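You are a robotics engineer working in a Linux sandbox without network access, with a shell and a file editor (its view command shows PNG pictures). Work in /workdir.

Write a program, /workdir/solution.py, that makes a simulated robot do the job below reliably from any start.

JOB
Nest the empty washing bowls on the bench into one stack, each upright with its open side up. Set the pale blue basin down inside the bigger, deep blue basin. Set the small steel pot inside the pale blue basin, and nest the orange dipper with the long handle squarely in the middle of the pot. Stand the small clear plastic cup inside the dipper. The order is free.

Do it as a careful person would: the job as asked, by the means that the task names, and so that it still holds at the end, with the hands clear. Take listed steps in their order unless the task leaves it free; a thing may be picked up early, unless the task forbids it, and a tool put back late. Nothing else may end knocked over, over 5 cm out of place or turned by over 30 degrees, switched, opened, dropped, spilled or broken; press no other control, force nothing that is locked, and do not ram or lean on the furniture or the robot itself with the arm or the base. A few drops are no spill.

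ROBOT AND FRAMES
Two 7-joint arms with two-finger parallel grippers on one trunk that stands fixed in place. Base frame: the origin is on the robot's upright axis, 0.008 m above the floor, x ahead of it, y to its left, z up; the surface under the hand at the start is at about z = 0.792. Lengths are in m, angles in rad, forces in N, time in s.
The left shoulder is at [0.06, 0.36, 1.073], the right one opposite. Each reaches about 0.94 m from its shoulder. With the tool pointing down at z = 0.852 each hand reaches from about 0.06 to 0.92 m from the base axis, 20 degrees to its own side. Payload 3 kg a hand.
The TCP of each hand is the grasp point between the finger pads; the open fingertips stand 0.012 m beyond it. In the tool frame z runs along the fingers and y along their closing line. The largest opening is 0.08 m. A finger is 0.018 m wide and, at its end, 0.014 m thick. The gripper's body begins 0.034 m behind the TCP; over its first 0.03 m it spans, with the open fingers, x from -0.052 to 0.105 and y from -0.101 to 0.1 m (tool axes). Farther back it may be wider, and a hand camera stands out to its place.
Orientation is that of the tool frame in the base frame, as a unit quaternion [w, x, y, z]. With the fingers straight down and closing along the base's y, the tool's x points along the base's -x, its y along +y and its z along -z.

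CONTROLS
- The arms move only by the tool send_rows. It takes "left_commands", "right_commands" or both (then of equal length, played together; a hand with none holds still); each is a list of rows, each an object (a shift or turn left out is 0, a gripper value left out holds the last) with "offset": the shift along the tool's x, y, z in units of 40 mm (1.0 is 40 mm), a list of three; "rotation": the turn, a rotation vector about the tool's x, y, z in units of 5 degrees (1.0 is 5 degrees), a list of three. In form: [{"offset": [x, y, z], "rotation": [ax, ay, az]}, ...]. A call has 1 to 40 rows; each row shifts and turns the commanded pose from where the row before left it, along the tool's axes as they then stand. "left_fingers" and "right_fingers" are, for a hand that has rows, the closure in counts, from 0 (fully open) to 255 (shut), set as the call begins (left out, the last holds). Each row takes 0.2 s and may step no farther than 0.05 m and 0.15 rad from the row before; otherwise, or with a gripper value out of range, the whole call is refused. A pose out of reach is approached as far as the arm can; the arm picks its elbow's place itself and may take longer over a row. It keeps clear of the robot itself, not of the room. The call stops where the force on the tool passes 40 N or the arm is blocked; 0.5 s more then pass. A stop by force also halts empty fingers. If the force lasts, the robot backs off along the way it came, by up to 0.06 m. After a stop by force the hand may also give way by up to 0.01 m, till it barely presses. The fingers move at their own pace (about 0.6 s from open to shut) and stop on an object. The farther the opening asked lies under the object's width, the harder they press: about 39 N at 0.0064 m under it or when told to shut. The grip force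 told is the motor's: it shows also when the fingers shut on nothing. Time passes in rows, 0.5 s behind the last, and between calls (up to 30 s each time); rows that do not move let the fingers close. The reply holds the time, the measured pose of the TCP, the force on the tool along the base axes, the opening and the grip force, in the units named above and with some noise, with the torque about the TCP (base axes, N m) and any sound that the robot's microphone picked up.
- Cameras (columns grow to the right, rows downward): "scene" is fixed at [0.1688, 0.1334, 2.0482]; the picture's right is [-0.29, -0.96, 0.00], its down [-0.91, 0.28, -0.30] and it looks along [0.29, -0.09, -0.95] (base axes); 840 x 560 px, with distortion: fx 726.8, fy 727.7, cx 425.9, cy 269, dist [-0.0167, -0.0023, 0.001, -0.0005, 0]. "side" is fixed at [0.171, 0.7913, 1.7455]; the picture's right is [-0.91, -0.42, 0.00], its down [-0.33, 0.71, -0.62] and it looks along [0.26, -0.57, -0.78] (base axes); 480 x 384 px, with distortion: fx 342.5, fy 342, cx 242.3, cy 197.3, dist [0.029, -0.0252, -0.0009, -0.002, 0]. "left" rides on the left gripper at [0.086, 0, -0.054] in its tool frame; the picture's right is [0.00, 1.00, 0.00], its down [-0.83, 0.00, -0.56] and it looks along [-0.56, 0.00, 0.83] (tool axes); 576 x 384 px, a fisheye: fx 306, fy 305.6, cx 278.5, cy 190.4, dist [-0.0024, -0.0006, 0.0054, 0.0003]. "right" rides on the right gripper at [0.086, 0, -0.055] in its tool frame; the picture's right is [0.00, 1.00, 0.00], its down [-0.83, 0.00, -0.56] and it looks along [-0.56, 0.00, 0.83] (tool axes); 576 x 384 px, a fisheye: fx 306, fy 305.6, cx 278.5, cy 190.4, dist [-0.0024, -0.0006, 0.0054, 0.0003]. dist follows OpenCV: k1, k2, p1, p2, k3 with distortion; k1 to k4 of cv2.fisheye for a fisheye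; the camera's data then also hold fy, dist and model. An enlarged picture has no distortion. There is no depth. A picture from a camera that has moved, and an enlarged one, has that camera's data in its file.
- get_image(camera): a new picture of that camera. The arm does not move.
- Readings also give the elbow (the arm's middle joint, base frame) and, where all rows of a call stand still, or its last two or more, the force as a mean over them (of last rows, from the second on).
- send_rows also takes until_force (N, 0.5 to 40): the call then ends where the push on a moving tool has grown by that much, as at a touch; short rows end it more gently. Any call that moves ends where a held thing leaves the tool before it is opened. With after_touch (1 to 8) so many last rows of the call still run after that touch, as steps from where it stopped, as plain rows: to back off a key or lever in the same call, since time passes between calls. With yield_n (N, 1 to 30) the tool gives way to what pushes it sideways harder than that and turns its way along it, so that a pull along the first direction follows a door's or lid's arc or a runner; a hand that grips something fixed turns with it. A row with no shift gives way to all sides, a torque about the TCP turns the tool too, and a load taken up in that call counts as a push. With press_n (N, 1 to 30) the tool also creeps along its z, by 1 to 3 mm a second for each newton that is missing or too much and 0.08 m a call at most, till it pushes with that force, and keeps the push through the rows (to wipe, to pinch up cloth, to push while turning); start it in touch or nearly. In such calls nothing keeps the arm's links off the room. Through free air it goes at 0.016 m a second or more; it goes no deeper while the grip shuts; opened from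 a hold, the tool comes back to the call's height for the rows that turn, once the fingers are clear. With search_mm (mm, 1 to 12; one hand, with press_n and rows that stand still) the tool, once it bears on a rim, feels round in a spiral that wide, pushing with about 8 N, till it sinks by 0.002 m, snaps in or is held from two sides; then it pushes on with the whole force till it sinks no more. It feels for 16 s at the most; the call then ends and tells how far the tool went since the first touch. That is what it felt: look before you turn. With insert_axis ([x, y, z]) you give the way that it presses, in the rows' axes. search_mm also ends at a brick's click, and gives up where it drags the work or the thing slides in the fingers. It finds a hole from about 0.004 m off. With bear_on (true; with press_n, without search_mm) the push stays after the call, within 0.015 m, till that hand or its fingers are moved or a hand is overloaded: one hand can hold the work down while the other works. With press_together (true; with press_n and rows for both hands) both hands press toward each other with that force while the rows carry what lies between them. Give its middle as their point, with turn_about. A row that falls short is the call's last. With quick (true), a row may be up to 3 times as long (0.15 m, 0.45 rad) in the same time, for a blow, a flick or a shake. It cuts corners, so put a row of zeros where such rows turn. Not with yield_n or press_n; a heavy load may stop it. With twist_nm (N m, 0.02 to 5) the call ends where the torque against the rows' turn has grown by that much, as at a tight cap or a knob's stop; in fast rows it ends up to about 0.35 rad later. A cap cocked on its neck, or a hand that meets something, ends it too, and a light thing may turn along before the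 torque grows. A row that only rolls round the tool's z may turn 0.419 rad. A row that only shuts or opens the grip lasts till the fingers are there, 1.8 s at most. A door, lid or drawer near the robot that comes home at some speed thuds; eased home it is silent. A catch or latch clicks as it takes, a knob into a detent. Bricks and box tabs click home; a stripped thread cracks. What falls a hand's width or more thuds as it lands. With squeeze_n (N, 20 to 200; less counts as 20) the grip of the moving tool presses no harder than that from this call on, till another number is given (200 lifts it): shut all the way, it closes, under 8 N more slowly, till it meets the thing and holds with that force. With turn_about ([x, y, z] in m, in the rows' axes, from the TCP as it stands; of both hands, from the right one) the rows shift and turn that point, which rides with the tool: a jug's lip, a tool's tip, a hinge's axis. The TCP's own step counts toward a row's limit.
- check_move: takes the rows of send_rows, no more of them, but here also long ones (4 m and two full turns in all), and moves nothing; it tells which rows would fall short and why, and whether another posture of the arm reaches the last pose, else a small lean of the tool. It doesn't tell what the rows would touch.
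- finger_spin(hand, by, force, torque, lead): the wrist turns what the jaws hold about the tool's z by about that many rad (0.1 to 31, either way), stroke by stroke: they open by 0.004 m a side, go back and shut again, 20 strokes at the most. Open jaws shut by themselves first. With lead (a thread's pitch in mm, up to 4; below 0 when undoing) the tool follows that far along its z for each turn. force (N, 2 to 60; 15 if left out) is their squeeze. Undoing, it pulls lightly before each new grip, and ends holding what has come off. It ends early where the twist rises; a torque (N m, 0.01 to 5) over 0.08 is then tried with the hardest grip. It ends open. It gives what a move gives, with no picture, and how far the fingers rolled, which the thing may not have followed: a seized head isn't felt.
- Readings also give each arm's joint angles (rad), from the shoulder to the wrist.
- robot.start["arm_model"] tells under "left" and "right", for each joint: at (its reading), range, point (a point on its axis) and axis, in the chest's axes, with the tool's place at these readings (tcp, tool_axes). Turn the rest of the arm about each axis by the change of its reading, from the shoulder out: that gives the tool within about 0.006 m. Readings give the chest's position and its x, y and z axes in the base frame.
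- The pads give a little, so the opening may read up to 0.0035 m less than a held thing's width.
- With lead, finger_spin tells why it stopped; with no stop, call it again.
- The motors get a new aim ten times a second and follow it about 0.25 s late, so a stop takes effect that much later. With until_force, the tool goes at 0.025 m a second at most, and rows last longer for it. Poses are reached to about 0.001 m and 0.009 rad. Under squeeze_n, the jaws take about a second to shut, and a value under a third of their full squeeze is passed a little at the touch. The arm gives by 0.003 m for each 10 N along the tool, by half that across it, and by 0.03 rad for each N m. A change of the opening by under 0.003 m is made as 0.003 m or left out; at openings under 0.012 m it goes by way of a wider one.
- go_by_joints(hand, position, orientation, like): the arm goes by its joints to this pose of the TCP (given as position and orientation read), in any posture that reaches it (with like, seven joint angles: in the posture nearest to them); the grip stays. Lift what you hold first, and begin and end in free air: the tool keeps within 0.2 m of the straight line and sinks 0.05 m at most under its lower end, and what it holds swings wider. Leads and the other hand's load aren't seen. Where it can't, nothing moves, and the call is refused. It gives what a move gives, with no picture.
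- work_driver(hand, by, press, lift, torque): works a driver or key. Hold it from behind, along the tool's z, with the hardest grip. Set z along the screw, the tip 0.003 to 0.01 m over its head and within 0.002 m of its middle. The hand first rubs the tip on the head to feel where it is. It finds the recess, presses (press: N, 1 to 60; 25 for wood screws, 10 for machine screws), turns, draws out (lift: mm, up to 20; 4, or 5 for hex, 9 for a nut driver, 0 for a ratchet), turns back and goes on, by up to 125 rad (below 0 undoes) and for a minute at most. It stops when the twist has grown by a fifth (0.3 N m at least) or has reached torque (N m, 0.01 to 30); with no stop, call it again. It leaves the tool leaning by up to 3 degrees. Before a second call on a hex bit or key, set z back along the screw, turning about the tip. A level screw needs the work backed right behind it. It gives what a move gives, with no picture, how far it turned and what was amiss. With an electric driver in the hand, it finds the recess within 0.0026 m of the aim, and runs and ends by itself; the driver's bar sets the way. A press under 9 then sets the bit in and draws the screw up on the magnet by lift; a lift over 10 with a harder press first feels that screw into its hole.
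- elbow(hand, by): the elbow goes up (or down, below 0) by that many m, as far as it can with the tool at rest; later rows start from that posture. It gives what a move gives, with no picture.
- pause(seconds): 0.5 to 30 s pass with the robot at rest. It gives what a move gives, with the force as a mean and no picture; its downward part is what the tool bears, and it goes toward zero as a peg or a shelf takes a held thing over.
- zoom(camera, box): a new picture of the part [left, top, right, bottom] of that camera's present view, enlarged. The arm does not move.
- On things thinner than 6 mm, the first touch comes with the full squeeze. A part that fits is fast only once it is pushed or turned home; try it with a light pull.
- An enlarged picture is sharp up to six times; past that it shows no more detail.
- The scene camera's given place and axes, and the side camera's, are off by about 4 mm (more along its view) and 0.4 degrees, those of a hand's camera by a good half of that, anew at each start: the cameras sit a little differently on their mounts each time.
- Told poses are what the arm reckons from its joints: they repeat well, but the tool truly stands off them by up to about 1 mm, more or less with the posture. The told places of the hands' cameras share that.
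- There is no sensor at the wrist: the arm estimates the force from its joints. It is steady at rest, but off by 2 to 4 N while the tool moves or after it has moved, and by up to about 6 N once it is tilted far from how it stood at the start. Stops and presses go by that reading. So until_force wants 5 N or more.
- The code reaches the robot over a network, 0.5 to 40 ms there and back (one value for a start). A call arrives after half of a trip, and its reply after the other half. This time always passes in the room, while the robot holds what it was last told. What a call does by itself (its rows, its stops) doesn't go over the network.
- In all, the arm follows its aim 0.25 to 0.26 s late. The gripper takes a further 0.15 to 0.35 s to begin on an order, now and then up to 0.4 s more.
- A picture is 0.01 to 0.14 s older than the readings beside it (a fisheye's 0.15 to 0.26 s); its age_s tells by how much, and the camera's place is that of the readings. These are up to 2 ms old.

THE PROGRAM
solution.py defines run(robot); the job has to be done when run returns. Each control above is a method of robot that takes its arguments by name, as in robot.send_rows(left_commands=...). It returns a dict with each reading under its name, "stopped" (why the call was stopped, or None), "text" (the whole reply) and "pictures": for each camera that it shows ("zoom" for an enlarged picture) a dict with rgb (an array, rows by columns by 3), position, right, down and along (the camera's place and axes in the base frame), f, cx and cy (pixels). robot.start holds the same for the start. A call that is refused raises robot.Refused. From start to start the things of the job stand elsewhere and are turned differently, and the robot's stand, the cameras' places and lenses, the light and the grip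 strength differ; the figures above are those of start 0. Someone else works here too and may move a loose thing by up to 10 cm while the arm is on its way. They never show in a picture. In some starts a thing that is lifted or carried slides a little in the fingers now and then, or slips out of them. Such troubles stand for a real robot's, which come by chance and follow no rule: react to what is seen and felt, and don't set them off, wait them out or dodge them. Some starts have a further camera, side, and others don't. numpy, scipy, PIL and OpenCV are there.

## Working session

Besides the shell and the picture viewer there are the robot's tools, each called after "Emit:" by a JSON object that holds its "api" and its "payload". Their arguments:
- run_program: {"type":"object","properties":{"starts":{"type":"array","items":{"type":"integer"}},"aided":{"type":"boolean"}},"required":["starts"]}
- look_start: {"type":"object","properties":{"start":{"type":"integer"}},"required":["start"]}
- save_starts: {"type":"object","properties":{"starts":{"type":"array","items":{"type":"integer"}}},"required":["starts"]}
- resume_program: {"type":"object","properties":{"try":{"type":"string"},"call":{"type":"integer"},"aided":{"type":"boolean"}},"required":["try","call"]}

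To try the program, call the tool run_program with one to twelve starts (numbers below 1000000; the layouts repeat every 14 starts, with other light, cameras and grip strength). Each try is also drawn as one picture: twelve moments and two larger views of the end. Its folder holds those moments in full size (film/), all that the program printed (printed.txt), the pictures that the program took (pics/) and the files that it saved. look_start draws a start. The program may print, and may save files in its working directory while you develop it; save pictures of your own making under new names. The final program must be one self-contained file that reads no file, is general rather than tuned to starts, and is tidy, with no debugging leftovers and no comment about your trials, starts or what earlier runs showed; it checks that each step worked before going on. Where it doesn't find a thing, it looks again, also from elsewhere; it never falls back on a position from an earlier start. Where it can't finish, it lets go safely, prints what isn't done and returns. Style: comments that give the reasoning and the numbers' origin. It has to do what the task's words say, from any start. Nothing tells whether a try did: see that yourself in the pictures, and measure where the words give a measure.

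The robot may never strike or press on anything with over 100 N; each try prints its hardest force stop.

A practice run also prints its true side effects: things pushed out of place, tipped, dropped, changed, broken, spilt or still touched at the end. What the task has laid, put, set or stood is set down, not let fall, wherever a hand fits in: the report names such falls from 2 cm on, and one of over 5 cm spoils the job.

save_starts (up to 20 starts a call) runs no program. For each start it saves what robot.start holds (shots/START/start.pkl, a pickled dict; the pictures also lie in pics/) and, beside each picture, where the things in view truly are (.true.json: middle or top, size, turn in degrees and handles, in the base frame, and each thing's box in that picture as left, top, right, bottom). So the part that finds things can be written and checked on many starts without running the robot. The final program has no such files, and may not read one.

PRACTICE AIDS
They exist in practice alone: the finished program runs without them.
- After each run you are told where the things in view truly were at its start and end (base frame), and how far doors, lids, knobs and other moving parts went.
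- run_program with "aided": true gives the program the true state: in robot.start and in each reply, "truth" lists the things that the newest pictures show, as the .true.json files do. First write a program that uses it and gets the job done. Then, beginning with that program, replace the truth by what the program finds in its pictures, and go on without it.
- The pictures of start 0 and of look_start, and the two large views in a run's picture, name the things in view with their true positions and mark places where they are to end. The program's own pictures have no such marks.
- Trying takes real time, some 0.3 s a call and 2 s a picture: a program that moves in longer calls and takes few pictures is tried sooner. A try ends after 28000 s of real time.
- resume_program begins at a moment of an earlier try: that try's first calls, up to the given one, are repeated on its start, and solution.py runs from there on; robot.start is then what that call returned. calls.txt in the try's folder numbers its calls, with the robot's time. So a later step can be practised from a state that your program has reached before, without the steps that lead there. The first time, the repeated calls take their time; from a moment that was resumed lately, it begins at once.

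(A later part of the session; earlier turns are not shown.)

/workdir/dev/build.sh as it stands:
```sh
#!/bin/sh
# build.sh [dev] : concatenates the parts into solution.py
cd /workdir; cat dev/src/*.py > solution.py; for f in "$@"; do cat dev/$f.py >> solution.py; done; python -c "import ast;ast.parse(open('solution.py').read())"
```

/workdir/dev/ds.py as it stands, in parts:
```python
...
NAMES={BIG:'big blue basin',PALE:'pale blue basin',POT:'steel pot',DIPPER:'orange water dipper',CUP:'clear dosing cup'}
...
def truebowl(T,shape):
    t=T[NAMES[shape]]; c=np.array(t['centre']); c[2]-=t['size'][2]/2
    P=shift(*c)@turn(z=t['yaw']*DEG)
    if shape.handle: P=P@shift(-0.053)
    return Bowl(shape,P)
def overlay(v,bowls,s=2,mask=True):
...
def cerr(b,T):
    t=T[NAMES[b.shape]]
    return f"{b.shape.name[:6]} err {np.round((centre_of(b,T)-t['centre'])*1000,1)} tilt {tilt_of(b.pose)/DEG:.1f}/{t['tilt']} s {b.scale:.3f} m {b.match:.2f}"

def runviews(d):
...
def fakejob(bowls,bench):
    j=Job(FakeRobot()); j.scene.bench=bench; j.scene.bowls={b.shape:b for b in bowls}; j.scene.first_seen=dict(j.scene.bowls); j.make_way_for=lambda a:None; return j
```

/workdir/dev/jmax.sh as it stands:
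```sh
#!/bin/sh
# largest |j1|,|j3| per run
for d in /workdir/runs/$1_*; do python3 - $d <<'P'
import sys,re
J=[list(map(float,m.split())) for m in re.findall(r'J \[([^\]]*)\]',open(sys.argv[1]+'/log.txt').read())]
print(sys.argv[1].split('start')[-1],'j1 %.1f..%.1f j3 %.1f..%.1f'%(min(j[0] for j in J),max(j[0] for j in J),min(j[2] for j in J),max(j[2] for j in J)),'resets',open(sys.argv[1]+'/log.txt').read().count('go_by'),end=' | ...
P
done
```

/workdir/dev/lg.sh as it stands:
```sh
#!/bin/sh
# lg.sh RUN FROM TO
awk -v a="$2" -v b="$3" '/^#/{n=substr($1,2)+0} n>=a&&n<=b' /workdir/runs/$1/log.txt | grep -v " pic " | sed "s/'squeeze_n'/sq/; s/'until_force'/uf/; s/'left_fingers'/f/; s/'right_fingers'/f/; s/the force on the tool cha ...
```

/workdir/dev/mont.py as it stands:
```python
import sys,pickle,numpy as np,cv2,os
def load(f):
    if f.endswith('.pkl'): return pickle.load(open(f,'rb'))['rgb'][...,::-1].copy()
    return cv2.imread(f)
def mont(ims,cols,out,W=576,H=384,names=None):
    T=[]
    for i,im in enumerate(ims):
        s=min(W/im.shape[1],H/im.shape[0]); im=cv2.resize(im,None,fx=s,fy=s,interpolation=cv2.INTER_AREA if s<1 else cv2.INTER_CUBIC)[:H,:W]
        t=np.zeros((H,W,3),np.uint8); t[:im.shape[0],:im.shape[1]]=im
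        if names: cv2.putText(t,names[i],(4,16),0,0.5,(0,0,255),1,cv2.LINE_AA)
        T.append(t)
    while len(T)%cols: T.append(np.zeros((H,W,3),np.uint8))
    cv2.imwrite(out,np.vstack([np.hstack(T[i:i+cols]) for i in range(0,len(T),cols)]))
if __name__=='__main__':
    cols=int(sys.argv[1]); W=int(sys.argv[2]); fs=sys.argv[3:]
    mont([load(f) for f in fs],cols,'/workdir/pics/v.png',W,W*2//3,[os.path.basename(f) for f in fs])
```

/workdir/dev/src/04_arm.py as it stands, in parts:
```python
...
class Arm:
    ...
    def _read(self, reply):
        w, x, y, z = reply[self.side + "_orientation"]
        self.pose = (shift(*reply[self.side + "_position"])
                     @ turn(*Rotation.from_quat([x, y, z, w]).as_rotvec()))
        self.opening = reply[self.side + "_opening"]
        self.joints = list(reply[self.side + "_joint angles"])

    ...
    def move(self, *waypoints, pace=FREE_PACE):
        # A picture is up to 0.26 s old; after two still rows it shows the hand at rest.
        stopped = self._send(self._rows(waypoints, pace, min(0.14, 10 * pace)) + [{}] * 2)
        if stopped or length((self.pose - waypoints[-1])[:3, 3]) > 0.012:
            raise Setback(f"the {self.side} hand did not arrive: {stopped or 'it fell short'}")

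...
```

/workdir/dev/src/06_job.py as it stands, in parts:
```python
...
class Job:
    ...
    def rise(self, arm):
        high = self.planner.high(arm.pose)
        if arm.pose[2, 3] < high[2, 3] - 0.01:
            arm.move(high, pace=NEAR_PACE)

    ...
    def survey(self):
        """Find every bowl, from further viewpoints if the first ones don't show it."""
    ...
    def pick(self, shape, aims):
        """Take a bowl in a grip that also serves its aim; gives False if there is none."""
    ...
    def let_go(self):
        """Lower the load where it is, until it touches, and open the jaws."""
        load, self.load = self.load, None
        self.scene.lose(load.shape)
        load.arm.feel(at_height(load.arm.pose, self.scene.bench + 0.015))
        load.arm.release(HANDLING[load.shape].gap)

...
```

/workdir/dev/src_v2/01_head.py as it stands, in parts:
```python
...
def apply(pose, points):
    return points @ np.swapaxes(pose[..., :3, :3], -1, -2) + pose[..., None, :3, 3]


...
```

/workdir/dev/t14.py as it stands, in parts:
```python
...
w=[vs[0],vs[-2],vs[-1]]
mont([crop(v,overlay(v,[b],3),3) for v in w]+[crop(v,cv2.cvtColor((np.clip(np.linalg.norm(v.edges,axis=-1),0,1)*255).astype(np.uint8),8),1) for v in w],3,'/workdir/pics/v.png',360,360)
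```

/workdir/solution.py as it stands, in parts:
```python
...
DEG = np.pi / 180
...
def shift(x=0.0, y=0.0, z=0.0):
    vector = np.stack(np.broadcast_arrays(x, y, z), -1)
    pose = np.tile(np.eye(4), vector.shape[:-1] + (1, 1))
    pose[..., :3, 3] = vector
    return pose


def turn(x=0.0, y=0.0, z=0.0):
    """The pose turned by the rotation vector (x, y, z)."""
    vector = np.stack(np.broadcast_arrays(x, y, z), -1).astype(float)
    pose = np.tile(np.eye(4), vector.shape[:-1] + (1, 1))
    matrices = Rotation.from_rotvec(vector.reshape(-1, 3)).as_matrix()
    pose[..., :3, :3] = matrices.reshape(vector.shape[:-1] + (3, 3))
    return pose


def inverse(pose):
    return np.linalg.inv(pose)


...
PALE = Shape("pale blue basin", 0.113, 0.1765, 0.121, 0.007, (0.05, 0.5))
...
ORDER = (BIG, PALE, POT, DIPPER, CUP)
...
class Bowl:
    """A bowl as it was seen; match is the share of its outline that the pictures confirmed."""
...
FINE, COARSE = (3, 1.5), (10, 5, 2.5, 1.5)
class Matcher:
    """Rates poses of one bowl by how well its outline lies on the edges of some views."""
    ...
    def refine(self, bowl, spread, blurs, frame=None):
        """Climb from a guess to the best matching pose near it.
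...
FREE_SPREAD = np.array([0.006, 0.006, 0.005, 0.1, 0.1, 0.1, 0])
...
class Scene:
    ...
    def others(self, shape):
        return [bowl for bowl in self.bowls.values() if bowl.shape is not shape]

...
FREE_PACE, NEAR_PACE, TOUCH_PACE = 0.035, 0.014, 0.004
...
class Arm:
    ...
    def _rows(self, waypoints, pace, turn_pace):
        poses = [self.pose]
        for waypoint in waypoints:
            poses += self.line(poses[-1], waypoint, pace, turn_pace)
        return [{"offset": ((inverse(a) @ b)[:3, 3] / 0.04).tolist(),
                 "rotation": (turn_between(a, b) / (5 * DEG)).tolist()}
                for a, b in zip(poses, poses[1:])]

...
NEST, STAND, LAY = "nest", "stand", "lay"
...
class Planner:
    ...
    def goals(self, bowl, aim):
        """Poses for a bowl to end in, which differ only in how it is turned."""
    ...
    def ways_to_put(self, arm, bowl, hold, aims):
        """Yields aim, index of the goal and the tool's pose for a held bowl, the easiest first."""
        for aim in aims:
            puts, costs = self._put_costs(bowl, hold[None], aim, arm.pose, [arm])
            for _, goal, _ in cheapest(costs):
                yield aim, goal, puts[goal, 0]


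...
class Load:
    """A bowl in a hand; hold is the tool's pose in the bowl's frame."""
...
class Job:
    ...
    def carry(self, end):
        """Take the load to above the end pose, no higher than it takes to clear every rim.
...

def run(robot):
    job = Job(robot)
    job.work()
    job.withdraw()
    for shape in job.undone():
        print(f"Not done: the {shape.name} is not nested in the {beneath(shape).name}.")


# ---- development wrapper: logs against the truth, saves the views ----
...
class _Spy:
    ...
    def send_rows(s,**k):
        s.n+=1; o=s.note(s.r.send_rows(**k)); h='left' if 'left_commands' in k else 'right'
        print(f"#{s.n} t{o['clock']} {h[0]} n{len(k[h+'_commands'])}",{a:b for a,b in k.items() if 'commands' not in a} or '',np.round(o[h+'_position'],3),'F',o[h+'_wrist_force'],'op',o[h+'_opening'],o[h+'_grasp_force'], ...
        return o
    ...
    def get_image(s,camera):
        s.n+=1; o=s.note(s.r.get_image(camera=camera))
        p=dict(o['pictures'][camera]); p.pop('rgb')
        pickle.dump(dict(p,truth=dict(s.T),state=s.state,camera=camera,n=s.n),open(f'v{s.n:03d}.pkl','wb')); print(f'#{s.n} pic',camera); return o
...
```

Emit:
{"api": "run_program", "payload": {"starts": [33,43,44,45,46,47,48,49,50,51], "aided": true}}

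```text
start 33: the program ran to its end; ended at 435 s after 196 calls; force stops 1, the hardest at 114 N; side effects: pale basin was dropped, not set down; pale blue basin was let fall 19 cm into its place; picture: runs/022_start33/film.png
truly, at the start (base frame, m): pale blue basin middle [0.593, -0.322, 0.874], turned -96.0 degrees; big blue basin middle [0.615, 0.148, 0.897], turned -96.0 degrees; steel pot middle [0.391, -0.149, 0.834], turned -96.0 degrees; orange water dipper middle [0.359, -0.43, 0.854], turned -96.0 degrees; clear dosing cup middle [0.558, 0.479, 0.843], turned -52.0 degrees; green spout cap middle [0.799, -0.476, 1.039], turned -106.0 degrees
truly, at the end (base frame, m): pale blue basin middle [0.651, 0.171, 0.878], turned -43.0 degrees; big blue basin middle [0.635, 0.154, 0.897], turned -96.0 degrees; steel pot middle [0.675, 0.188, 0.842], turned -77.0 degrees; orange water dipper middle [0.627, 0.167, 0.866], turned -154.0 degrees; clear dosing cup middle [0.674, 0.191, 0.859], turned -47.0 degrees; sponge middle [0.513, -0.766, 0.824]
truly, parts that move: green bench drawer slides from 0 (shut) to 330 (open) mm: 0 at the start, 0 to 0 on the way, 0 at the end; blue bench drawer slides from 0 (shut) to 330 (open) mm: 0 at the start, 0 to 0 on the way, 0 at the end
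left  18 (left hand): the force on the tool passed its limit at 114 N (the readings are from after t | #49 FELL basin tilt 0 r 0.02 up 0.07 m 0.73  err [ 0.9 -0.2  2.4] | hand met something on its way to the steel pot | #101 FELL pot tilt 0 r 0.52 up 0.03 m 0.69  err [ 0.5 -0.6 -0.6] | steel pot is not in sight

start 43: the program ran to its end; ended at 343 s after 173 calls; force stops 0; side effects: none; picture: runs/022_start43/film.png
truly, at the start (base frame, m): pale blue basin middle [0.65, -0.328, 0.868], turned -95.0 degrees; big blue basin middle [0.737, 0.189, 0.891], turned -4.0 degrees; steel pot middle [0.445, -0.158, 0.828], turned -95.0 degrees; orange water dipper middle [0.419, -0.44, 0.848], turned -95.0 degrees; clear dosing cup middle [0.64, 0.562, 0.837], turned 118.0 degrees
truly, at the end (base frame, m): pale blue basin middle [0.739, 0.196, 0.872], turned -76.0 degrees; big blue basin middle [0.737, 0.189, 0.891], turned -4.0 degrees; steel pot middle [0.757, 0.214, 0.836], turned -88.0 degrees; orange water dipper middle [0.73, 0.168, 0.86], turned -117.0 degrees; clear dosing cup middle [0.755, 0.215, 0.853], turned 128.0 degrees; sponge middle [0.579, -0.773, 0.818]
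truly, parts that move: green bench drawer slides from 0 (shut) to 330 (open) mm: 0 at the start, 0 to 0 on the way, 0 at the end; yellow bench drawer slides from 0 (shut) to 330 (open) mm: 0 at the start, 0 to 0 on the way, 0 at the end; blue bench drawer slides from 0 (shut) to 330 (open) mm: 0 at the start, 0 to 0 on the way, 0 at the end; spray bottle trigger turns from 0 (shut) to 20 (open) degrees: -0 at the start, -0 to -0 on the way, -0 at the end
PUT orange dipper stand | #148 FELL cup tilt 0 r 0.43 up 0.03 m 0.68  err [0.5 0.5 0.9]

start 44: the program ran to its end; ended at 298 s after 147 calls; force stops 0; side effects: none; picture: runs/022_start44/film.png
truly, at the start (base frame, m): pale blue basin middle [0.646, -0.243, 0.862], turned -85.0 degrees; big blue basin middle [0.573, 0.222, 0.885], turned -85.0 degrees; steel pot middle [0.413, -0.114, 0.822], turned -85.0 degrees; orange water dipper middle [0.44, -0.397, 0.842], turned -85.0 degrees; clear dosing cup middle [0.471, 0.654, 0.831], turned 90.0 degrees
truly, at the end (base frame, m): pale blue basin middle [0.574, 0.219, 0.866], turned -41.0 degrees; big blue basin middle [0.573, 0.222, 0.885], turned -85.0 degrees; steel pot middle [0.589, 0.235, 0.83], turned -69.0 degrees; orange water dipper middle [0.552, 0.201, 0.854], turned -136.0 degrees; clear dosing cup middle [0.591, 0.238, 0.847], turned 90.0 degrees; crumpled tissue middle [0.522, 0.797, 0.803], its own corners [[0.534, 0.745, 0.82], [0.519, 0.721, 0.796], [0.52, 0.871, 0.796], [0.527, 0.868, 0.822]], 29% lying open
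truly, parts that move: yellow bench drawer slides from 0 (shut) to 330 (open) mm: 0 at the start, 0 to 0 on the way, 0 at the end; green bench drawer slides from 0 (shut) to 330 (open) mm: 0 at the start, 0 to 0 on the way, 0 at the end
#122 FELL cup tilt 0 r 0.35 up 0.03 m 0.69  err [ 0.5 -0.5  2.9]

start 45: the program ran to its end; ended at 226 s after 117 calls; force stops 0; side effects: none; picture: runs/022_start45/film.png
truly, at the start (base frame, m): pale blue basin middle [0.65, -0.141, 0.856], turned -86.0 degrees; big blue basin middle [0.526, 0.369, 0.879], turned -1.0 degrees; steel pot middle [0.419, -0.008, 0.817], turned -86.0 degrees; orange water dipper middle [0.441, -0.291, 0.837], turned -86.0 degrees; clear dosing cup middle [0.304, 0.786, 0.826], turned 54.0 degrees
truly, at the end (base frame, m): pale blue basin middle [0.523, 0.372, 0.86], turned -103.0 degrees; big blue basin middle [0.526, 0.369, 0.879], turned -1.0 degrees; steel pot middle [0.536, 0.393, 0.825], turned -69.0 degrees; orange water dipper middle [0.518, 0.344, 0.849], turned -107.0 degrees; clear dosing cup middle [0.531, 0.394, 0.842], turned 53.0 degrees; crumpled tissue middle [0.552, 0.774, 0.797], its own corners [[0.564, 0.721, 0.815], [0.548, 0.698, 0.791], [0.551, 0.848, 0.791], [0.558, 0.845, 0.817]], 29% lying open; sponge middle [0.654, -0.592, 0.807]
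truly, parts that move: spray bottle trigger turns from 0 (shut) to 20 (open) degrees: -0 at the start, -0 to -0 on the way, -0 at the end; green bench drawer slides from 0 (shut) to 330 (open) mm: 0 at the start, 0 to 0 on the way, 0 at the end; yellow bench drawer slides from 0 (shut) to 330 (open) mm: 0 at the start, 0 to 0 on the way, 0 at the end; blue bench drawer slides from 0 (shut) to 330 (open) mm: 0 at the start, 0 to 0 on the way, 0 at the end

start 46: the program ran to its end; ended at 252 s after 124 calls; force stops 0; side effects: none; picture: runs/022_start46/film.png
truly, at the start (base frame, m): pale blue basin middle [0.597, -0.215, 0.858], turned -94.0 degrees; big blue basin middle [0.597, 0.256, 0.881], turned -94.0 degrees; steel pot middle [0.387, -0.051, 0.818], turned -94.0 degrees; orange water dipper middle [0.368, -0.543, 0.839], turned -136.0 degrees; clear dosing cup middle [0.489, 0.722, 0.828], turned 30.0 degrees; green spout cap middle [0.81, -0.359, 1.024], turned -104.0 degrees; body wash bottle middle [0.862, -0.371, 1.544], turned -94.0 degrees; body wash bottle middle [0.866, -0.284, 1.544], turned -92.0 degrees; cream cleaner middle [0.854, -0.491, 1.562], turned -94.0 degrees
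truly, at the end (base frame, m): pale blue basin middle [0.601, 0.258, 0.862], turned -49.0 degrees; big blue basin middle [0.597, 0.256, 0.881], turned -94.0 degrees; steel pot middle [0.616, 0.279, 0.826], turned -74.0 degrees; orange water dipper middle [0.577, 0.242, 0.851], turned -137.0 degrees; clear dosing cup middle [0.615, 0.277, 0.844], turned 39.0 degrees; sponge middle [0.538, -0.662, 0.809]; crumpled tissue middle [0.624, 0.632, 0.799], its own corners [[0.628, 0.579, 0.817], [0.61, 0.558, 0.793], [0.634, 0.705, 0.793], [0.64, 0.702, 0.819]], 29% lying open
truly, parts that move: green bench drawer slides from 0 (shut) to 330 (open) mm: 0 at the start, 0 to 0 on the way, 0 at the end; blue bench drawer slides from 0 (shut) to 330 (open) mm: 0 at the start, 0 to 0 on the way, 0 at the end; yellow bench drawer slides from 0 (shut) to 330 (open) mm: 0 at the start, 0 to 0 on the way, 0 at the end

start 47: the program ran to its end; ended at 271 s after 134 calls; force stops 0; side effects: none; picture: runs/022_start47/film.png
truly, at the start (base frame, m): pale blue basin middle [0.593, -0.322, 0.874], turned -96.0 degrees; big blue basin middle [0.615, 0.148, 0.897], turned -96.0 degrees; steel pot middle [0.391, -0.149, 0.834], turned -96.0 degrees; orange water dipper middle [0.359, -0.43, 0.854], turned -96.0 degrees; clear dosing cup middle [0.558, 0.479, 0.843], turned -52.0 degrees
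truly, at the end (base frame, m): pale blue basin middle [0.619, 0.151, 0.878], turned -80.0 degrees; big blue basin middle [0.615, 0.148, 0.897], turned -96.0 degrees; steel pot middle [0.639, 0.169, 0.842], turned -82.0 degrees; orange water dipper middle [0.593, 0.139, 0.866], turned -147.0 degrees; clear dosing cup middle [0.637, 0.17, 0.859], turned -50.0 degrees; sponge middle [0.513, -0.766, 0.824]
truly, parts that move: green bench drawer slides from 0 (shut) to 330 (open) mm: 0 at the start, 0 to 0 on the way, 0 at the end; blue bench drawer slides from 0 (shut) to 330 (open) mm: 0 at the start, 0 to 0 on the way, 0 at the end
orange dipper has been moved

start 48: the program ran to its end; ended at 226 s after 117 calls; force stops 0; side effects: none; picture: runs/022_start48/film.png
truly, at the start (base frame, m): pale blue basin middle [0.619, -0.177, 0.872], turned -86.0 degrees; big blue basin middle [0.556, 0.29, 0.895], turned -86.0 degrees; steel pot middle [0.389, -0.043, 0.832], turned -86.0 degrees; orange water dipper middle [0.409, -0.325, 0.852], turned -86.0 degrees; clear dosing cup middle [0.427, 0.758, 0.841], turned -58.0 degrees; green spout cap middle [0.85, -0.291, 1.037], turned -96.0 degrees
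truly, at the end (base frame, m): pale blue basin middle [0.556, 0.29, 0.876], turned -26.0 degrees; big blue basin middle [0.556, 0.29, 0.895], turned -86.0 degrees; steel pot middle [0.574, 0.309, 0.84], turned -83.0 degrees; orange water dipper middle [0.546, 0.263, 0.864], turned -119.0 degrees; clear dosing cup middle [0.573, 0.312, 0.857], turned -53.0 degrees; crumpled tissue middle [0.529, 0.724, 0.813], its own corners [[0.54, 0.672, 0.83], [0.524, 0.649, 0.806], [0.528, 0.798, 0.806], [0.535, 0.795, 0.832]], 29% lying open; sponge middle [0.621, -0.628, 0.822]
truly, parts that move: green bench drawer slides from 0 (shut) to 330 (open) mm: 0 at the start, 0 to 0 on the way, 0 at the end; yellow bench drawer slides from 0 (shut) to 330 (open) mm: 0 at the start, 0 to 0 on the way, 0 at the end

start 49: the program ran to its end; ended at 539 s after 253 calls; force stops 0; side effects: none; picture: runs/022_start49/film.png
truly, at the start (base frame, m): pale blue basin middle [0.64, -0.316, 0.868], turned -87.0 degrees; big blue basin middle [0.588, 0.152, 0.891], turned -87.0 degrees; steel pot middle [0.413, -0.177, 0.828], turned -87.0 degrees; orange water dipper middle [0.426, -0.46, 0.848], turned -87.0 degrees; clear dosing cup middle [0.532, 0.498, 0.837], turned 132.0 degrees; green spout cap middle [0.868, -0.436, 1.033], turned -97.0 degrees
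truly, at the end (base frame, m): pale blue basin middle [0.588, 0.153, 0.871], turned -26.0 degrees; big blue basin middle [0.588, 0.152, 0.891], turned -87.0 degrees; steel pot middle [0.606, 0.172, 0.836], turned -67.0 degrees; orange water dipper middle [0.563, 0.143, 0.86], turned -145.0 degrees; clear dosing cup middle [0.606, 0.174, 0.853], turned 145.0 degrees; crumpled tissue middle [0.563, 0.73, 0.808], its own corners [[0.573, 0.677, 0.826], [0.557, 0.654, 0.802], [0.565, 0.803, 0.802], [0.572, 0.801, 0.828]], 29% lying open
truly, parts that move: green bench drawer slides from 0 (shut) to 330 (open) mm: 0 at the start, 0 to 0 on the way, 0 at the end; yellow bench drawer slides from 0 (shut) to 330 (open) mm: 0 at the start, 0 to 0 on the way, 0 at the end; blue bench drawer slides from 0 (shut) to 330 (open) mm: 0 at the start, 0 to 0 on the way, 0 at the end
#69 FELL pot tilt 0 r 0.37 up 0.03 m 0.71  err [-0.8 -0.3  0.1] | #98 FELL pot tilt 0 r 0.37 up 0.03 m 0.71  err [-1.2  0.5  0.7] | #126 FELL pot tilt 0 r 0.37 up 0.03 m 0.71  err [-1.2  0.3  0.3] | #186 FELL dipper tilt 30 r 0.63 up 0.04 m 0.69  err [-1.  -0.2 -0.5] | steel pot is not in sight

start 50: the program ran to its end; ended at 233 s after 119 calls; force stops 0; side effects: none; picture: runs/022_start50/film.png
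truly, at the start (base frame, m): pale blue basin middle [0.61, -0.215, 0.862], turned -88.0 degrees; big blue basin middle [0.567, 0.254, 0.885], turned -88.0 degrees; steel pot middle [0.386, -0.072, 0.823], turned -88.0 degrees; orange water dipper middle [0.394, -0.355, 0.843], turned -88.0 degrees; clear dosing cup middle [0.49, 0.669, 0.832], turned 25.0 degrees; green spout cap middle [0.835, -0.339, 1.028], turned -98.0 degrees; conditioner bottle middle [0.873, 0.213, 1.561], turned -90.0 degrees
truly, at the end (base frame, m): pale blue basin middle [0.569, 0.253, 0.866], turned -28.0 degrees; big blue basin middle [0.567, 0.254, 0.885], turned -88.0 degrees; steel pot middle [0.583, 0.27, 0.831], turned -67.0 degrees; orange water dipper middle [0.546, 0.235, 0.855], turned -136.0 degrees; clear dosing cup middle [0.583, 0.273, 0.848], turned 22.0 degrees; crumpled tissue middle [0.557, 0.694, 0.803], its own corners [[0.566, 0.641, 0.821], [0.55, 0.619, 0.797], [0.56, 0.768, 0.797], [0.566, 0.765, 0.823]], 29% lying open; sponge middle [0.592, -0.666, 0.813]
truly, parts that move: green bench drawer slides from 0 (shut) to 330 (open) mm: 0 at the start, 0 to 0 on the way, 0 at the end; yellow bench drawer slides from 0 (shut) to 330 (open) mm: 0 at the start, 0 to 0 on the way, 0 at the end

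start 51: the program ran to its end; ended at 226 s after 117 calls; force stops 0; side effects: none; picture: runs/022_start51/film.png
truly, at the start (base frame, m): pale blue basin middle [0.609, -0.208, 0.865], turned -91.0 degrees; big blue basin middle [0.587, 0.262, 0.888], turned -91.0 degrees; steel pot middle [0.333, -0.068, 0.825], turned -1.0 degrees; orange water dipper middle [0.387, -0.338, 0.845], turned -91.0 degrees; clear dosing cup middle [0.426, 0.679, 0.834], turned -127.0 degrees; green spout cap middle [0.829, -0.342, 1.03], turned -101.0 degrees; conditioner bottle middle [0.891, 0.189, 1.559], turned -92.0 degrees
truly, at the end (base frame, m): pale blue basin middle [0.588, 0.264, 0.868], turned -29.0 degrees; big blue basin middle [0.587, 0.262, 0.888], turned -91.0 degrees; steel pot middle [0.605, 0.283, 0.833], turned 17.0 degrees; orange water dipper middle [0.585, 0.235, 0.857], turned -112.0 degrees; clear dosing cup middle [0.603, 0.286, 0.85], turned -129.0 degrees; sponge middle [0.571, -0.658, 0.815]; crumpled tissue middle [0.597, 0.684, 0.805], its own corners [[0.604, 0.631, 0.823], [0.586, 0.609, 0.799], [0.603, 0.758, 0.799], [0.61, 0.755, 0.825]], 29% lying open
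truly, parts that move: green bench drawer slides from 0 (shut) to 330 (open) mm: 0 at the start, 0 to 0 on the way, 0 at the end; blue bench drawer slides from 0 (shut) to 330 (open) mm: 0 at the start, 0 to 0 on the way, 0 at the end; yellow bench drawer slides from 0 (shut) to 330 (open) mm: 0 at the start, 0 to 0 on the way, 0 at the end
```

```bash
cd /workdir && dev/jmax.sh 022; echo; dev/lg.sh 022_start33 11 40 | cut -c1-260; grep "114 N" runs/022_start33/log.txt | head -2;  dev/lg.sh 021_start33 19 26
```

```text
33 j1 -0.0..2.8 j3 -2.2..0.5 resets 5 | 43 j1 -0.2..1.3 j3 -1.0..0.3 resets 1 | 44 j1 -0.0..1.0 j3 -1.3..0.2 resets 1 | 45 j1 -0.2..1.3 j3 -2.0..0.3 resets 1 | 46 j1 -0.1..0.9 j3 -1.0..0.4 resets 0 | 47 j1 0.0..1.8 j3 -2.6..0.1 resets 1 | 48 j1 -0.4..1.0 j3 -0.9..0.5 resets 1 | 49 j1 -0.1..1.7 j3 -2.1..0.4 resets 6 | 50 j1 -0.1..0.9 j3 -0.9..0.3 resets 1 | 51 j1 -0.3..1.0 j3 -0.9..0.5 resets 1 | 
#11 t32.0 r n16 [ 0.362 -0.581 1.157] F [0.4, 1.2, -1.3] op 0.08 0.1 J [ 0.4 -1. -0.9]
#12 check every row is in reach
 PICK pale blue basin left az 165 z [ 0.42 -0.11 -0.9 ] x [ 0.26 0.97 -0. ] rel [ 0.42 -0.11 -0.9 ]
#13 t33.9 l n4 {sq: 200, f: 115} [0.359 0.58 1.149] F [0.1, -0.7, 0.7] op 0.044 0.2 J [ 0.5 -1. -1. ]
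#14 t39.9 l n27 [ 0.412 -0.276 1.09 ] F [-0.7, -0.3, 1.1] op 0.044 0.0 J [1.1 0.4 0. ]
 track pale b at [ 0.593 -0.323 0.811] tilt 0.0 s 0.994 m 0.70 | err [ 0.3 -1.1 2.5] truetilt 0 (0.2s)
#16 t43.0 l n12 [ 0.415 -0.275 0.963] F [-1.1, -1.7, 1.4] op 0.044 0.0 J [1.1 0.5 0. ]
 track pale b at [ 0.593 -0.322 0.812] tilt 0.0 s 0.994 m 0.69 | err [0.1 0.3 3.1] truetilt 0 (0.3s)
#18 t44.5 l n3 [ 0.415 -0.275 0.963] F [-1.1, -1.8, 1.4] op 0.044 0.1 J [1.1 0.5 0. ]
#19 t47.6 l n13 {uf: 6} [ 0.435 -0.279 0.918] F [-1.8, 0.0, 2.0] op 0.044 0.1 J [ 1.1 0.6 -0. ]
#20 t49.3 l n4 {sq: 200, f: 255} [ 0.435 -0.279 0.918] F [-1.2, -1.0, 3.7] op 0.0035 28.6 J [ 1.1 0.6 -0. ]
#21 t50.8 l n5 [ 0.434 -0.278 0.948] F [-2.2, -0.2, -1.0] op 0.0034 28.9 J [1.1 0.6 0. ]
 look_at_load pale b at [ 0.587 -0.32 0.836] tilt 3.2 s 0.994 m 0.58 | err [ 0.5 -1.8 1. ] truetilt 1 tcp r,z 0.1628 0.1062 (0.3s)
#24 check every row is in reach
#25 t55.5 l n18 [0.457 0.104 1.118] F [-2.5, -0.8, 2.7] op 0.0 21.1 STOP stopped in row 18 (left hand): the force on the tool passed its limit at 114 N (the rea
Looking again: the left hand did not arrive: stopped in row 18 (left hand): the force on the tool passed its limit at 114 N (the readings are from after the sto
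 look_at_load SETBACK the pale blue basin is not in the fingers
Looking again: the pale blue basin is not in the fingers
#26 t59.2 l n16 [0.451 0.55 1.192] F [0.2, 0.3, -0.2] op 0.0 21.1 J [ 0.4 -0.3 -0.7]
#27 t61.4 l n4 {sq: 200, f: 0} [0.451 0.55 1.192] F [0.3, 0.3, 0.1] op 0.0798 0.0 J [ 0.4 -0.3 -0.7]
#29 t64.7 l n14 [0.449 0.15 1.193] F [-1.7, -0.1, 0.8] op 0.0798 0.0 J [ 0.6 -0.2 -0.2]
#31 t68.5 l n16 [0.359 0.58 1.158] F [-1.9, 0.6, 1.4] op 0.0798 0.1 J [ 0.6 -1.2 -1. ]
#32 t72.2 r n16 [ 0.45 -0.549 1.194] F [1.6, -1.3, -0.9] op 0.08 0.1 J [ 0.2 -0.3 -0.5]
#34 t75.6 r n14 [ 0.451 -0.15 1.194] F [2.5, -0.9, -0.6] op 0.08 0.1 J [ 0.5 -0.2 -0.1]
 search big bl at [0.635 0.153 0.809] tilt 0.0 s 1.001 m 0.47 | err [ 0.2 -1.3 0.7] truetilt 0 (0.6s)
 track big bl at [0.616 0.147 0.811] tilt 0.0 s 1.001 m 0.79 | err [-19. -6.5 2.7] truetilt 0 UNSEEN (1.2s)
 track steel at [ 0.391 -0.15 0.806] tilt 0.0 s 0.989 m 0.71 | err [ 0.4 -0.8 -1.7] truetilt 0 (0.6s)
 track orange at [ 0.367 -0.379 0.81 ] tilt 0.0 s 0.993 m 0.72 | err [ 1.5 -1.6 1.6] truetilt 0 (0.7s)
 search clear at [0.559 0.479 0.81 ] tilt 0.0 s 0.989 m 0.51 | err [0.8 0.2 1.6] truetilt 0 (0.5s)
 track clear at [0.56 0.479 0.807] tilt 0.0 s 0.989 m 0.70 | err [ 1.9 0.2 -1. ] truetilt 0 (1.1s)
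#36 t82.9 r n16 [ 0.361 -0.581 1.158] F [2.2, 0.4, -0.4] op 0.08 0.1 J [ 0.5 -1.1 -1. ]
#37 go_by_joints [0.323, -0.864, -0.88, 2.344, -0.19, 1.435, -1.543]
#38 t88.3 l n19 [0.574 0.035 1.087] F [-1.0, 0.5, 0.1] op 0.0798 0.0 J [ 1. 0.4 -0.5]
#40 t90.0 l n6 [0.616 0.148 1.09 ] F [-1.7, -0.1, 0.1] op 0.0798 0.1 J [ 0.8 0.3 -0.6]
#25 t55.5 l n18  [0.457 0.104 1.118] F [-2.5, -0.8, 2.7] op 0.0 21.1 STOP stopped in row 18 (left hand): the force on the tool passed its limit at 114 N (the readings are from after th J [ 0.8 -0.4 -0.1]
Looking again: the left hand did not arrive: stopped in row 18 (left hand): the force on the tool passed its limit at 114 N (the readings are from after the stop); the commanded pose is now the measured one
#19 t48.1 l n11 [ 0.415 -0.276 0.962] F [-1.7, -0.6, 2.1] op 0.044 0.0 
 track pale b at [ 0.592 -0.322 0.811] tilt 0.0 s 0.994 m 0.69 | err [-0.6 -0.3 2.3] truetilt 0 (0.4s)
#21 t49.6 l n3 [ 0.414 -0.275 0.962] F [-1.0, -0.7, 2.0] op 0.044 0.0 
#22 t52.8 l n13 {uf: 6} [ 0.435 -0.281 0.917] F [-0.8, 0.0, 2.7] op 0.044 0.1 
#23 t54.7 l n4 {sq: 200, f: 255} [ 0.435 -0.281 0.918] F [-0.9, -0.9, 4.0] op 0.0031 28.8 
#24 t56.4 l n5 [ 0.435 -0.28 0.947] F [-1.5, -1.3, 0.0] op 0.003 28.8 
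 look_at_load pale b at [ 0.592 -0.317 0.842] tilt 1.1 s 0.994 m 0.63 | err [ 1.8 -1. 3.9] truetilt 1 tcp r,z 0.1623 0.1046 (0.3s)
```

View /workdir/runs/022_start33/film.png

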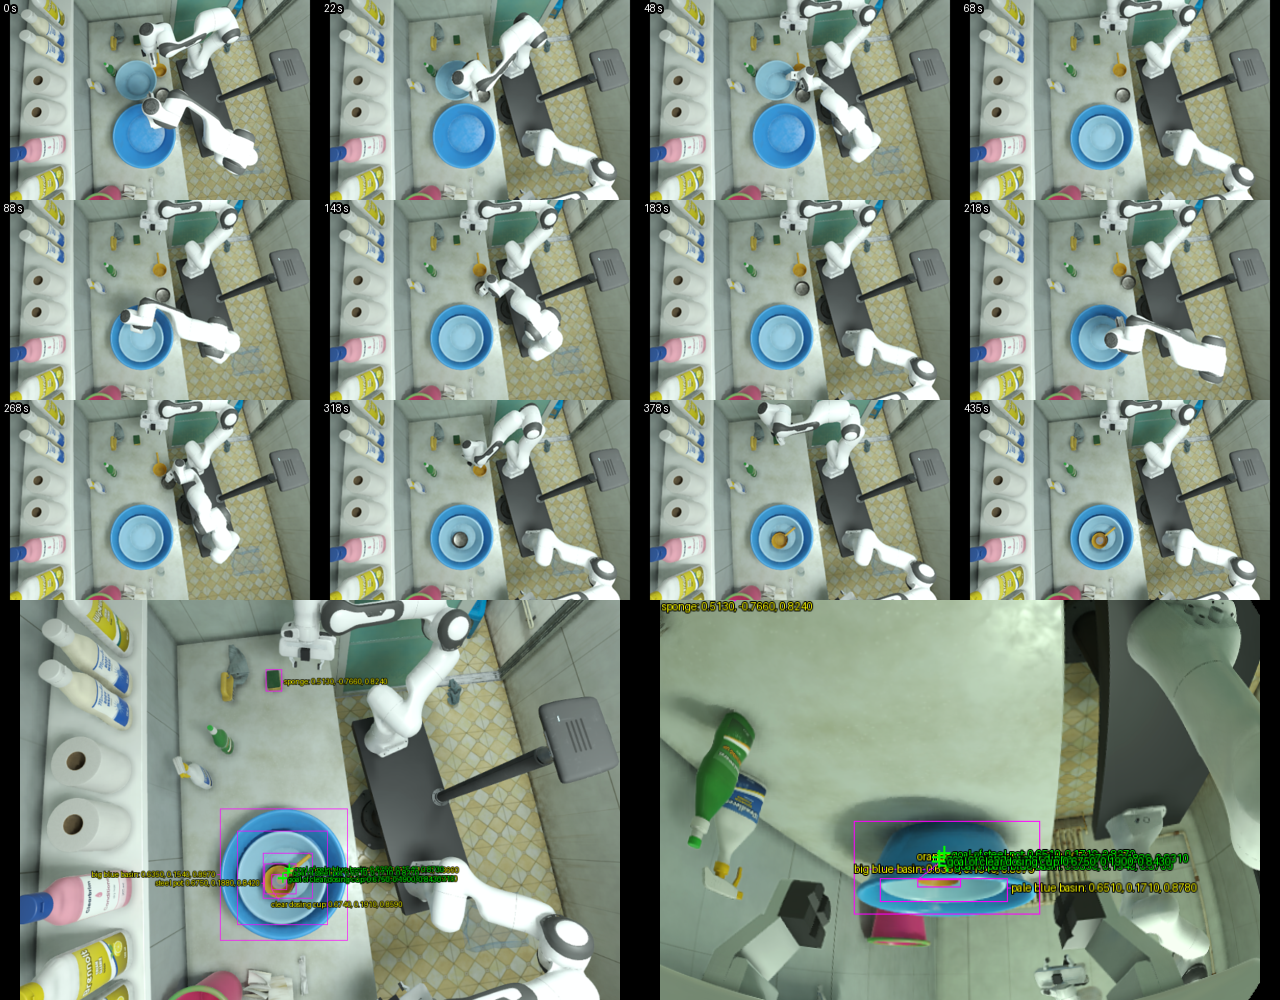

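```bash
cd /workdir/dev && python - <<'E'
from ds import *
np.set_printoptions(suppress=True,precision=3)
V=runviews('022_start33'); print(V.ns[:10])
v=V[22]; T=v.truth
print(v.tool, T[NAMES[PALE]])
sc_T=V[10].truth
j=fakejob([truebowl(sc_T,s) for s in ORDER],0.8085); a=j.arms[0]; a.pose=v.tool; a.opening=v.opening
g=Bowl(PALE,shift(.587,-.32,.836),0.994); M=Matcher(PALE,[V[22],V[23]],j.scene.others(PALE)); b=M.refine(g,FREE_SPREAD*.5,COARSE); print(cerr(b,T))
j.scene.bowls[PALE]=b; j.load=Load(a,PALE,inverse(b.pose)@a.pose,(NEST,))
aim,goal,end=next(j.planner.ways_to_put(a,b,j.load.hold,(NEST,)))
def mv(*w,pace=FREE_PACE):
    rows=a._rows(w,pace,.14); pickle.dump(rows,open('/workdir/dev/rows.pkl','wb'))
    P=a.pose
    for r in rows:
        P=P@shift(*np.array(r['offset'])*.04)@turn(*np.array(r['rotation'])*5*DEG); print(P[:3,3],P[:3,2])
a.move=mv
j.carry(j.planner.goals(b,aim)[goal]@j.load.hold)
cv2.imwrite('/workdir/pics/v.png',np.hstack([overlay(V[22],[b],1),overlay(V[23],[b],1)]))
rows=pickle.load(open('rows.pkl','rb'))
open('/workdir/solution.py','w').write('ROWS='+repr(rows)+'''
def run(robot):
    R=ROWS+[{}]*2
    for a,b in((0,10),(10,13),(13,15),(15,16),(16,17),(17,30)):
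        if not R[a:b]: continue
        o=robot.send_rows(left_commands=R[a:b]); t=[t for t in robot.get_image(camera='right')['truth'] if t['name'].startswith('pale')]; robot.get_image(camera='left')
        print(b,o['left_position'],o['left_wrist_force'],o['left_opening'],o['left_joint angles'],o['stopped'],[(x['centre'],x['tilt']) for x in t])
''')
E
```

```text
[3, 5, 8, 10, 15, 17, 22, 23, 28, 30]
[[ 0.266  0.869  0.418  0.434]
 [ 0.964 -0.242 -0.111 -0.278]
 [ 0.005  0.432 -0.902  0.948]
 [ 0.     0.     0.     1.   ]] {'name': 'pale blue basin', 'centre': [0.59, -0.316, 0.9], 'size': [0.371, 0.371, 0.131], 'yaw': -95.0, 'tilt': 1, 'foot_top_z': [0.829, 0.97]}
pale b err [ 2.3 -0.8  2.3] tilt 1.6/1 s 0.994 m 0.64
[ 0.434 -0.278  0.98 ] [ 0.418 -0.111 -0.902]
[ 0.434 -0.278  1.012] [ 0.418 -0.111 -0.902]
[ 0.434 -0.278  1.044] [ 0.418 -0.111 -0.902]
[ 0.435 -0.261  1.066] [ 0.421 -0.101 -0.901]
[ 0.437 -0.243  1.088] [ 0.425 -0.09  -0.901]
[ 0.438 -0.226  1.104] [ 0.428 -0.079 -0.901]
[ 0.439 -0.209  1.121] [ 0.43  -0.069 -0.9  ]
[ 0.441 -0.174  1.121] [ 0.435 -0.047 -0.899]
[ 0.443 -0.14   1.12 ] [ 0.438 -0.025 -0.898]
[ 0.445 -0.105  1.119] [ 0.441 -0.002 -0.898]
[ 0.447 -0.07   1.119] [ 0.442  0.02  -0.897]
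[ 0.449 -0.036  1.118] [ 0.442  0.043 -0.896]
[ 0.452 -0.001  1.118] [ 0.441  0.065 -0.895]
[0.454 0.033 1.117] [ 0.439  0.088 -0.894]
[0.456 0.068 1.116] [ 0.435  0.11  -0.893]
[0.458 0.102 1.116] [ 0.431  0.133 -0.893]
```

Emit:
{"api": "resume_program", "payload": {"try": "022_start33", "call": 24, "aided": true}}

```text
start 33: the program ran to its end; ended at 60 s after 18 calls; force stops 0; side effects: pale basin was dropped, not set down; pale blue basin was let fall 19 cm into its place; picture: runs/023_start33/film.png
truly, at the start (base frame, m): pale blue basin middle [0.593, -0.322, 0.874], turned -96.0 degrees; big blue basin middle [0.615, 0.148, 0.897], turned -96.0 degrees; steel pot middle [0.391, -0.149, 0.834], turned -96.0 degrees; orange water dipper middle [0.359, -0.43, 0.854], turned -96.0 degrees; clear dosing cup middle [0.558, 0.479, 0.843], turned -52.0 degrees; green spout cap middle [0.799, -0.476, 1.039], turned -106.0 degrees
truly, at the end (base frame, m): pale blue basin middle [0.611, 0.147, 1.072], turned -65.0 degrees; big blue basin middle [0.615, 0.148, 0.897], turned -96.0 degrees; steel pot middle [0.391, -0.149, 0.834], turned -96.0 degrees; orange water dipper middle [0.359, -0.43, 0.854], turned -96.0 degrees; clear dosing cup middle [0.558, 0.479, 0.843], turned -52.0 degrees; sponge middle [0.513, -0.766, 0.824]
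10 [0.4443, -0.1065, 1.119] [-0.7, -0.3, -0.3] 0.0034 [0.965, 0.01, -0.002, 2.021, -0.483, 0.894, -0.377] None [([0.605, -0.107, 1.073], 0)]
13 [0.4502, -0.0023, 1.1174] [-1.7, -2.1, -0.1] 0.0034 [0.892, -0.199, -0.049, 2.26, -0.515, 0.88, -0.33] None [([0.609, 0.02, 1.071], 0)]
15 [0.454, 0.0668, 1.1154] [-1.1, -1.9, 0.1] 0.0034 [0.897, -0.326, -0.143, 2.384, -0.567, 0.897, -0.291] None [([0.61, 0.105, 1.07], 0)]
16 [0.4565, 0.1011, 1.115] [-1.6, -0.6, -0.7] 0.0034 [0.859, -0.387, -0.159, 2.442, -0.593, 0.901, -0.286] None [([0.611, 0.146, 1.071], 1)]
17 [0.4566, 0.1021, 1.1155] [-1.9, -0.8, -1.0] 0.0034 [0.859, -0.389, -0.161, 2.442, -0.593, 0.899, -0.29] None [([0.611, 0.147, 1.072], 1)]
30 [0.4566, 0.1021, 1.1155] [-1.8, -0.7, -1.0] 0.0034 [0.859, -0.389, -0.161, 2.442, -0.593, 0.899, -0.29] None [([0.611, 0.147, 1.072], 1)]
```

View /workdir/pics/v.png

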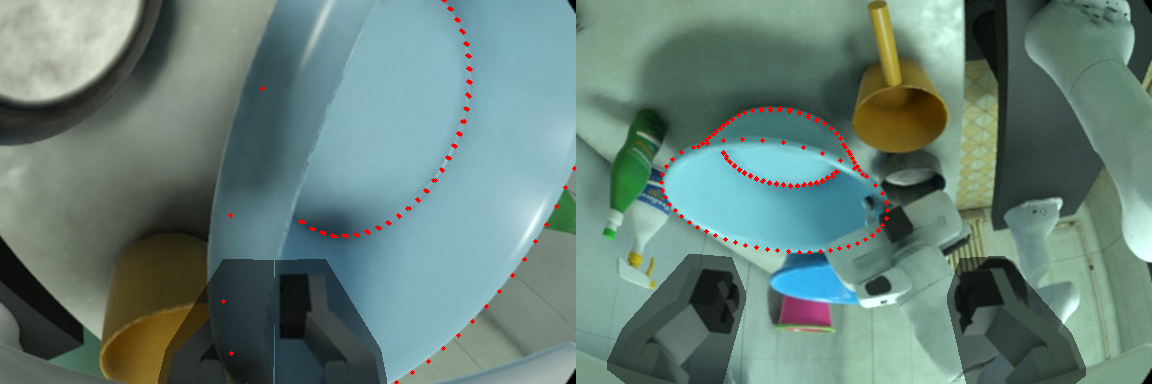

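```bash
cd /workdir && sed -i 's/for a,b in((0,10).*/for a,b in((0,30),):/' solution.py && cat >> solution.py <<'E'
    neg=[{'offset':[-x for x in r['offset']],'rotation':[-x for x in r['rotation']]} for r in ROWS[7:][::-1]]
    for i in range(4):
      for rows in(neg,ROWS[7:]):
        o=robot.send_rows(left_commands=rows+[{}]*2); print(o['clock'],o['left_position'],o['left_opening'],o['stopped'])
        if o['stopped']: print(o['text'][-400:]); return
E
```

```text
(no output)
```

Emit:
{"api": "resume_program", "payload": {"try": "022_start33", "call": 24, "aided": true}}

```text
start 33: the program ran to its end; ended at 66 s after 7 calls; force stops 0; side effects: big basin was pushed out of place; pale basin was dropped, not set down; picture: runs/024_start33/film.png
truly, at the start (base frame, m): pale blue basin middle [0.593, -0.322, 0.874], turned -96.0 degrees; big blue basin middle [0.615, 0.148, 0.897], turned -96.0 degrees; steel pot middle [0.391, -0.149, 0.834], turned -96.0 degrees; orange water dipper middle [0.359, -0.43, 0.854], turned -96.0 degrees; clear dosing cup middle [0.558, 0.479, 0.843], turned -52.0 degrees; green spout cap middle [0.799, -0.476, 1.039], turned -106.0 degrees
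truly, at the end (base frame, m): pale blue basin middle [0.72, 0.149, 0.899], turned -31.0 degrees; big blue basin middle [0.67, 0.127, 0.897], turned -79.0 degrees; steel pot middle [0.391, -0.149, 0.834], turned -96.0 degrees; orange water dipper middle [0.359, -0.43, 0.854], turned -96.0 degrees; clear dosing cup middle [0.558, 0.479, 0.843], turned -52.0 degrees; sponge middle [0.513, -0.766, 0.824]
30 [0.4559, 0.1024, 1.1149] [-1.0, 0.7, 1.3] 0.0034 [0.85, -0.393, -0.155, 2.447, -0.59, 0.894, -0.293] None [([0.611, 0.147, 1.071], 0)]
58.0 [0.4519, -0.2095, 1.1198] 0.0034 None
60.8 [0.4705, 0.1018, 1.1142] 0.0034 None
63.6 [0.4668, -0.2102, 1.1186] 0.0034 None
65.8 [0.4819, 0.0405, 1.1152] 0.0 stopped in row 8 (left hand): the held thing left the tool; the commanded pose is now the measured one
: 0.1
right_joint angles: [0.449, -0.981, -0.941, 2.332, -0.302, 1.477, -1.428]
right_elbow: [-0.1231, -0.522, 1.2889]
left joints allow a turn about the tool's z of: [3.316, -2.443]
chest position: [0.0001, 0.0, 1.073]
chest axes: [[1.0, 0.0001, 0.0], [-0.0001, 1.0, -0.0001], [0.0, 0.0001, 1.0]]
stopped in row 8 (left hand): the held thing left the tool; the commanded pose is now the measured one
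```

```bash
cd /workdir && cat > dev/tcarry.py <<'E'

def run(robot):
    np.set_printoptions(suppress=True,precision=1)
    job=Job(robot); job.survey(); job.pick(PALE,(NEST,)); a=job.load.arm
    a.move(shift(z=.04)@a.pose); P=a.pose; last=None
    for i in range(40):
        rows=a._rows([shift(z=.12*(1-i%2))@P],.035,.14)
        o=robot.send_rows(**{a.side+'_commands':rows}); a._read(o)
        t=[t for t in o['truth'] if t['name'].startswith('pale')][0]
        rel=1000*apply(inverse(a.pose),np.array([t['centre']]))[0]
        if last is None or np.abs(rel-last).max()>2 or o['stopped']:
            print(i,o['clock'],rel,t['tilt'],o[a.side+'_opening'],o[a.side+'_grasp_force'],(o['stopped'] or '')[:90]); last=rel
        if o['stopped']: return
    print('kept'); job.let_go(); job.rise(a)
E
dev/build.sh tcarry
```

```text
(no output)
```

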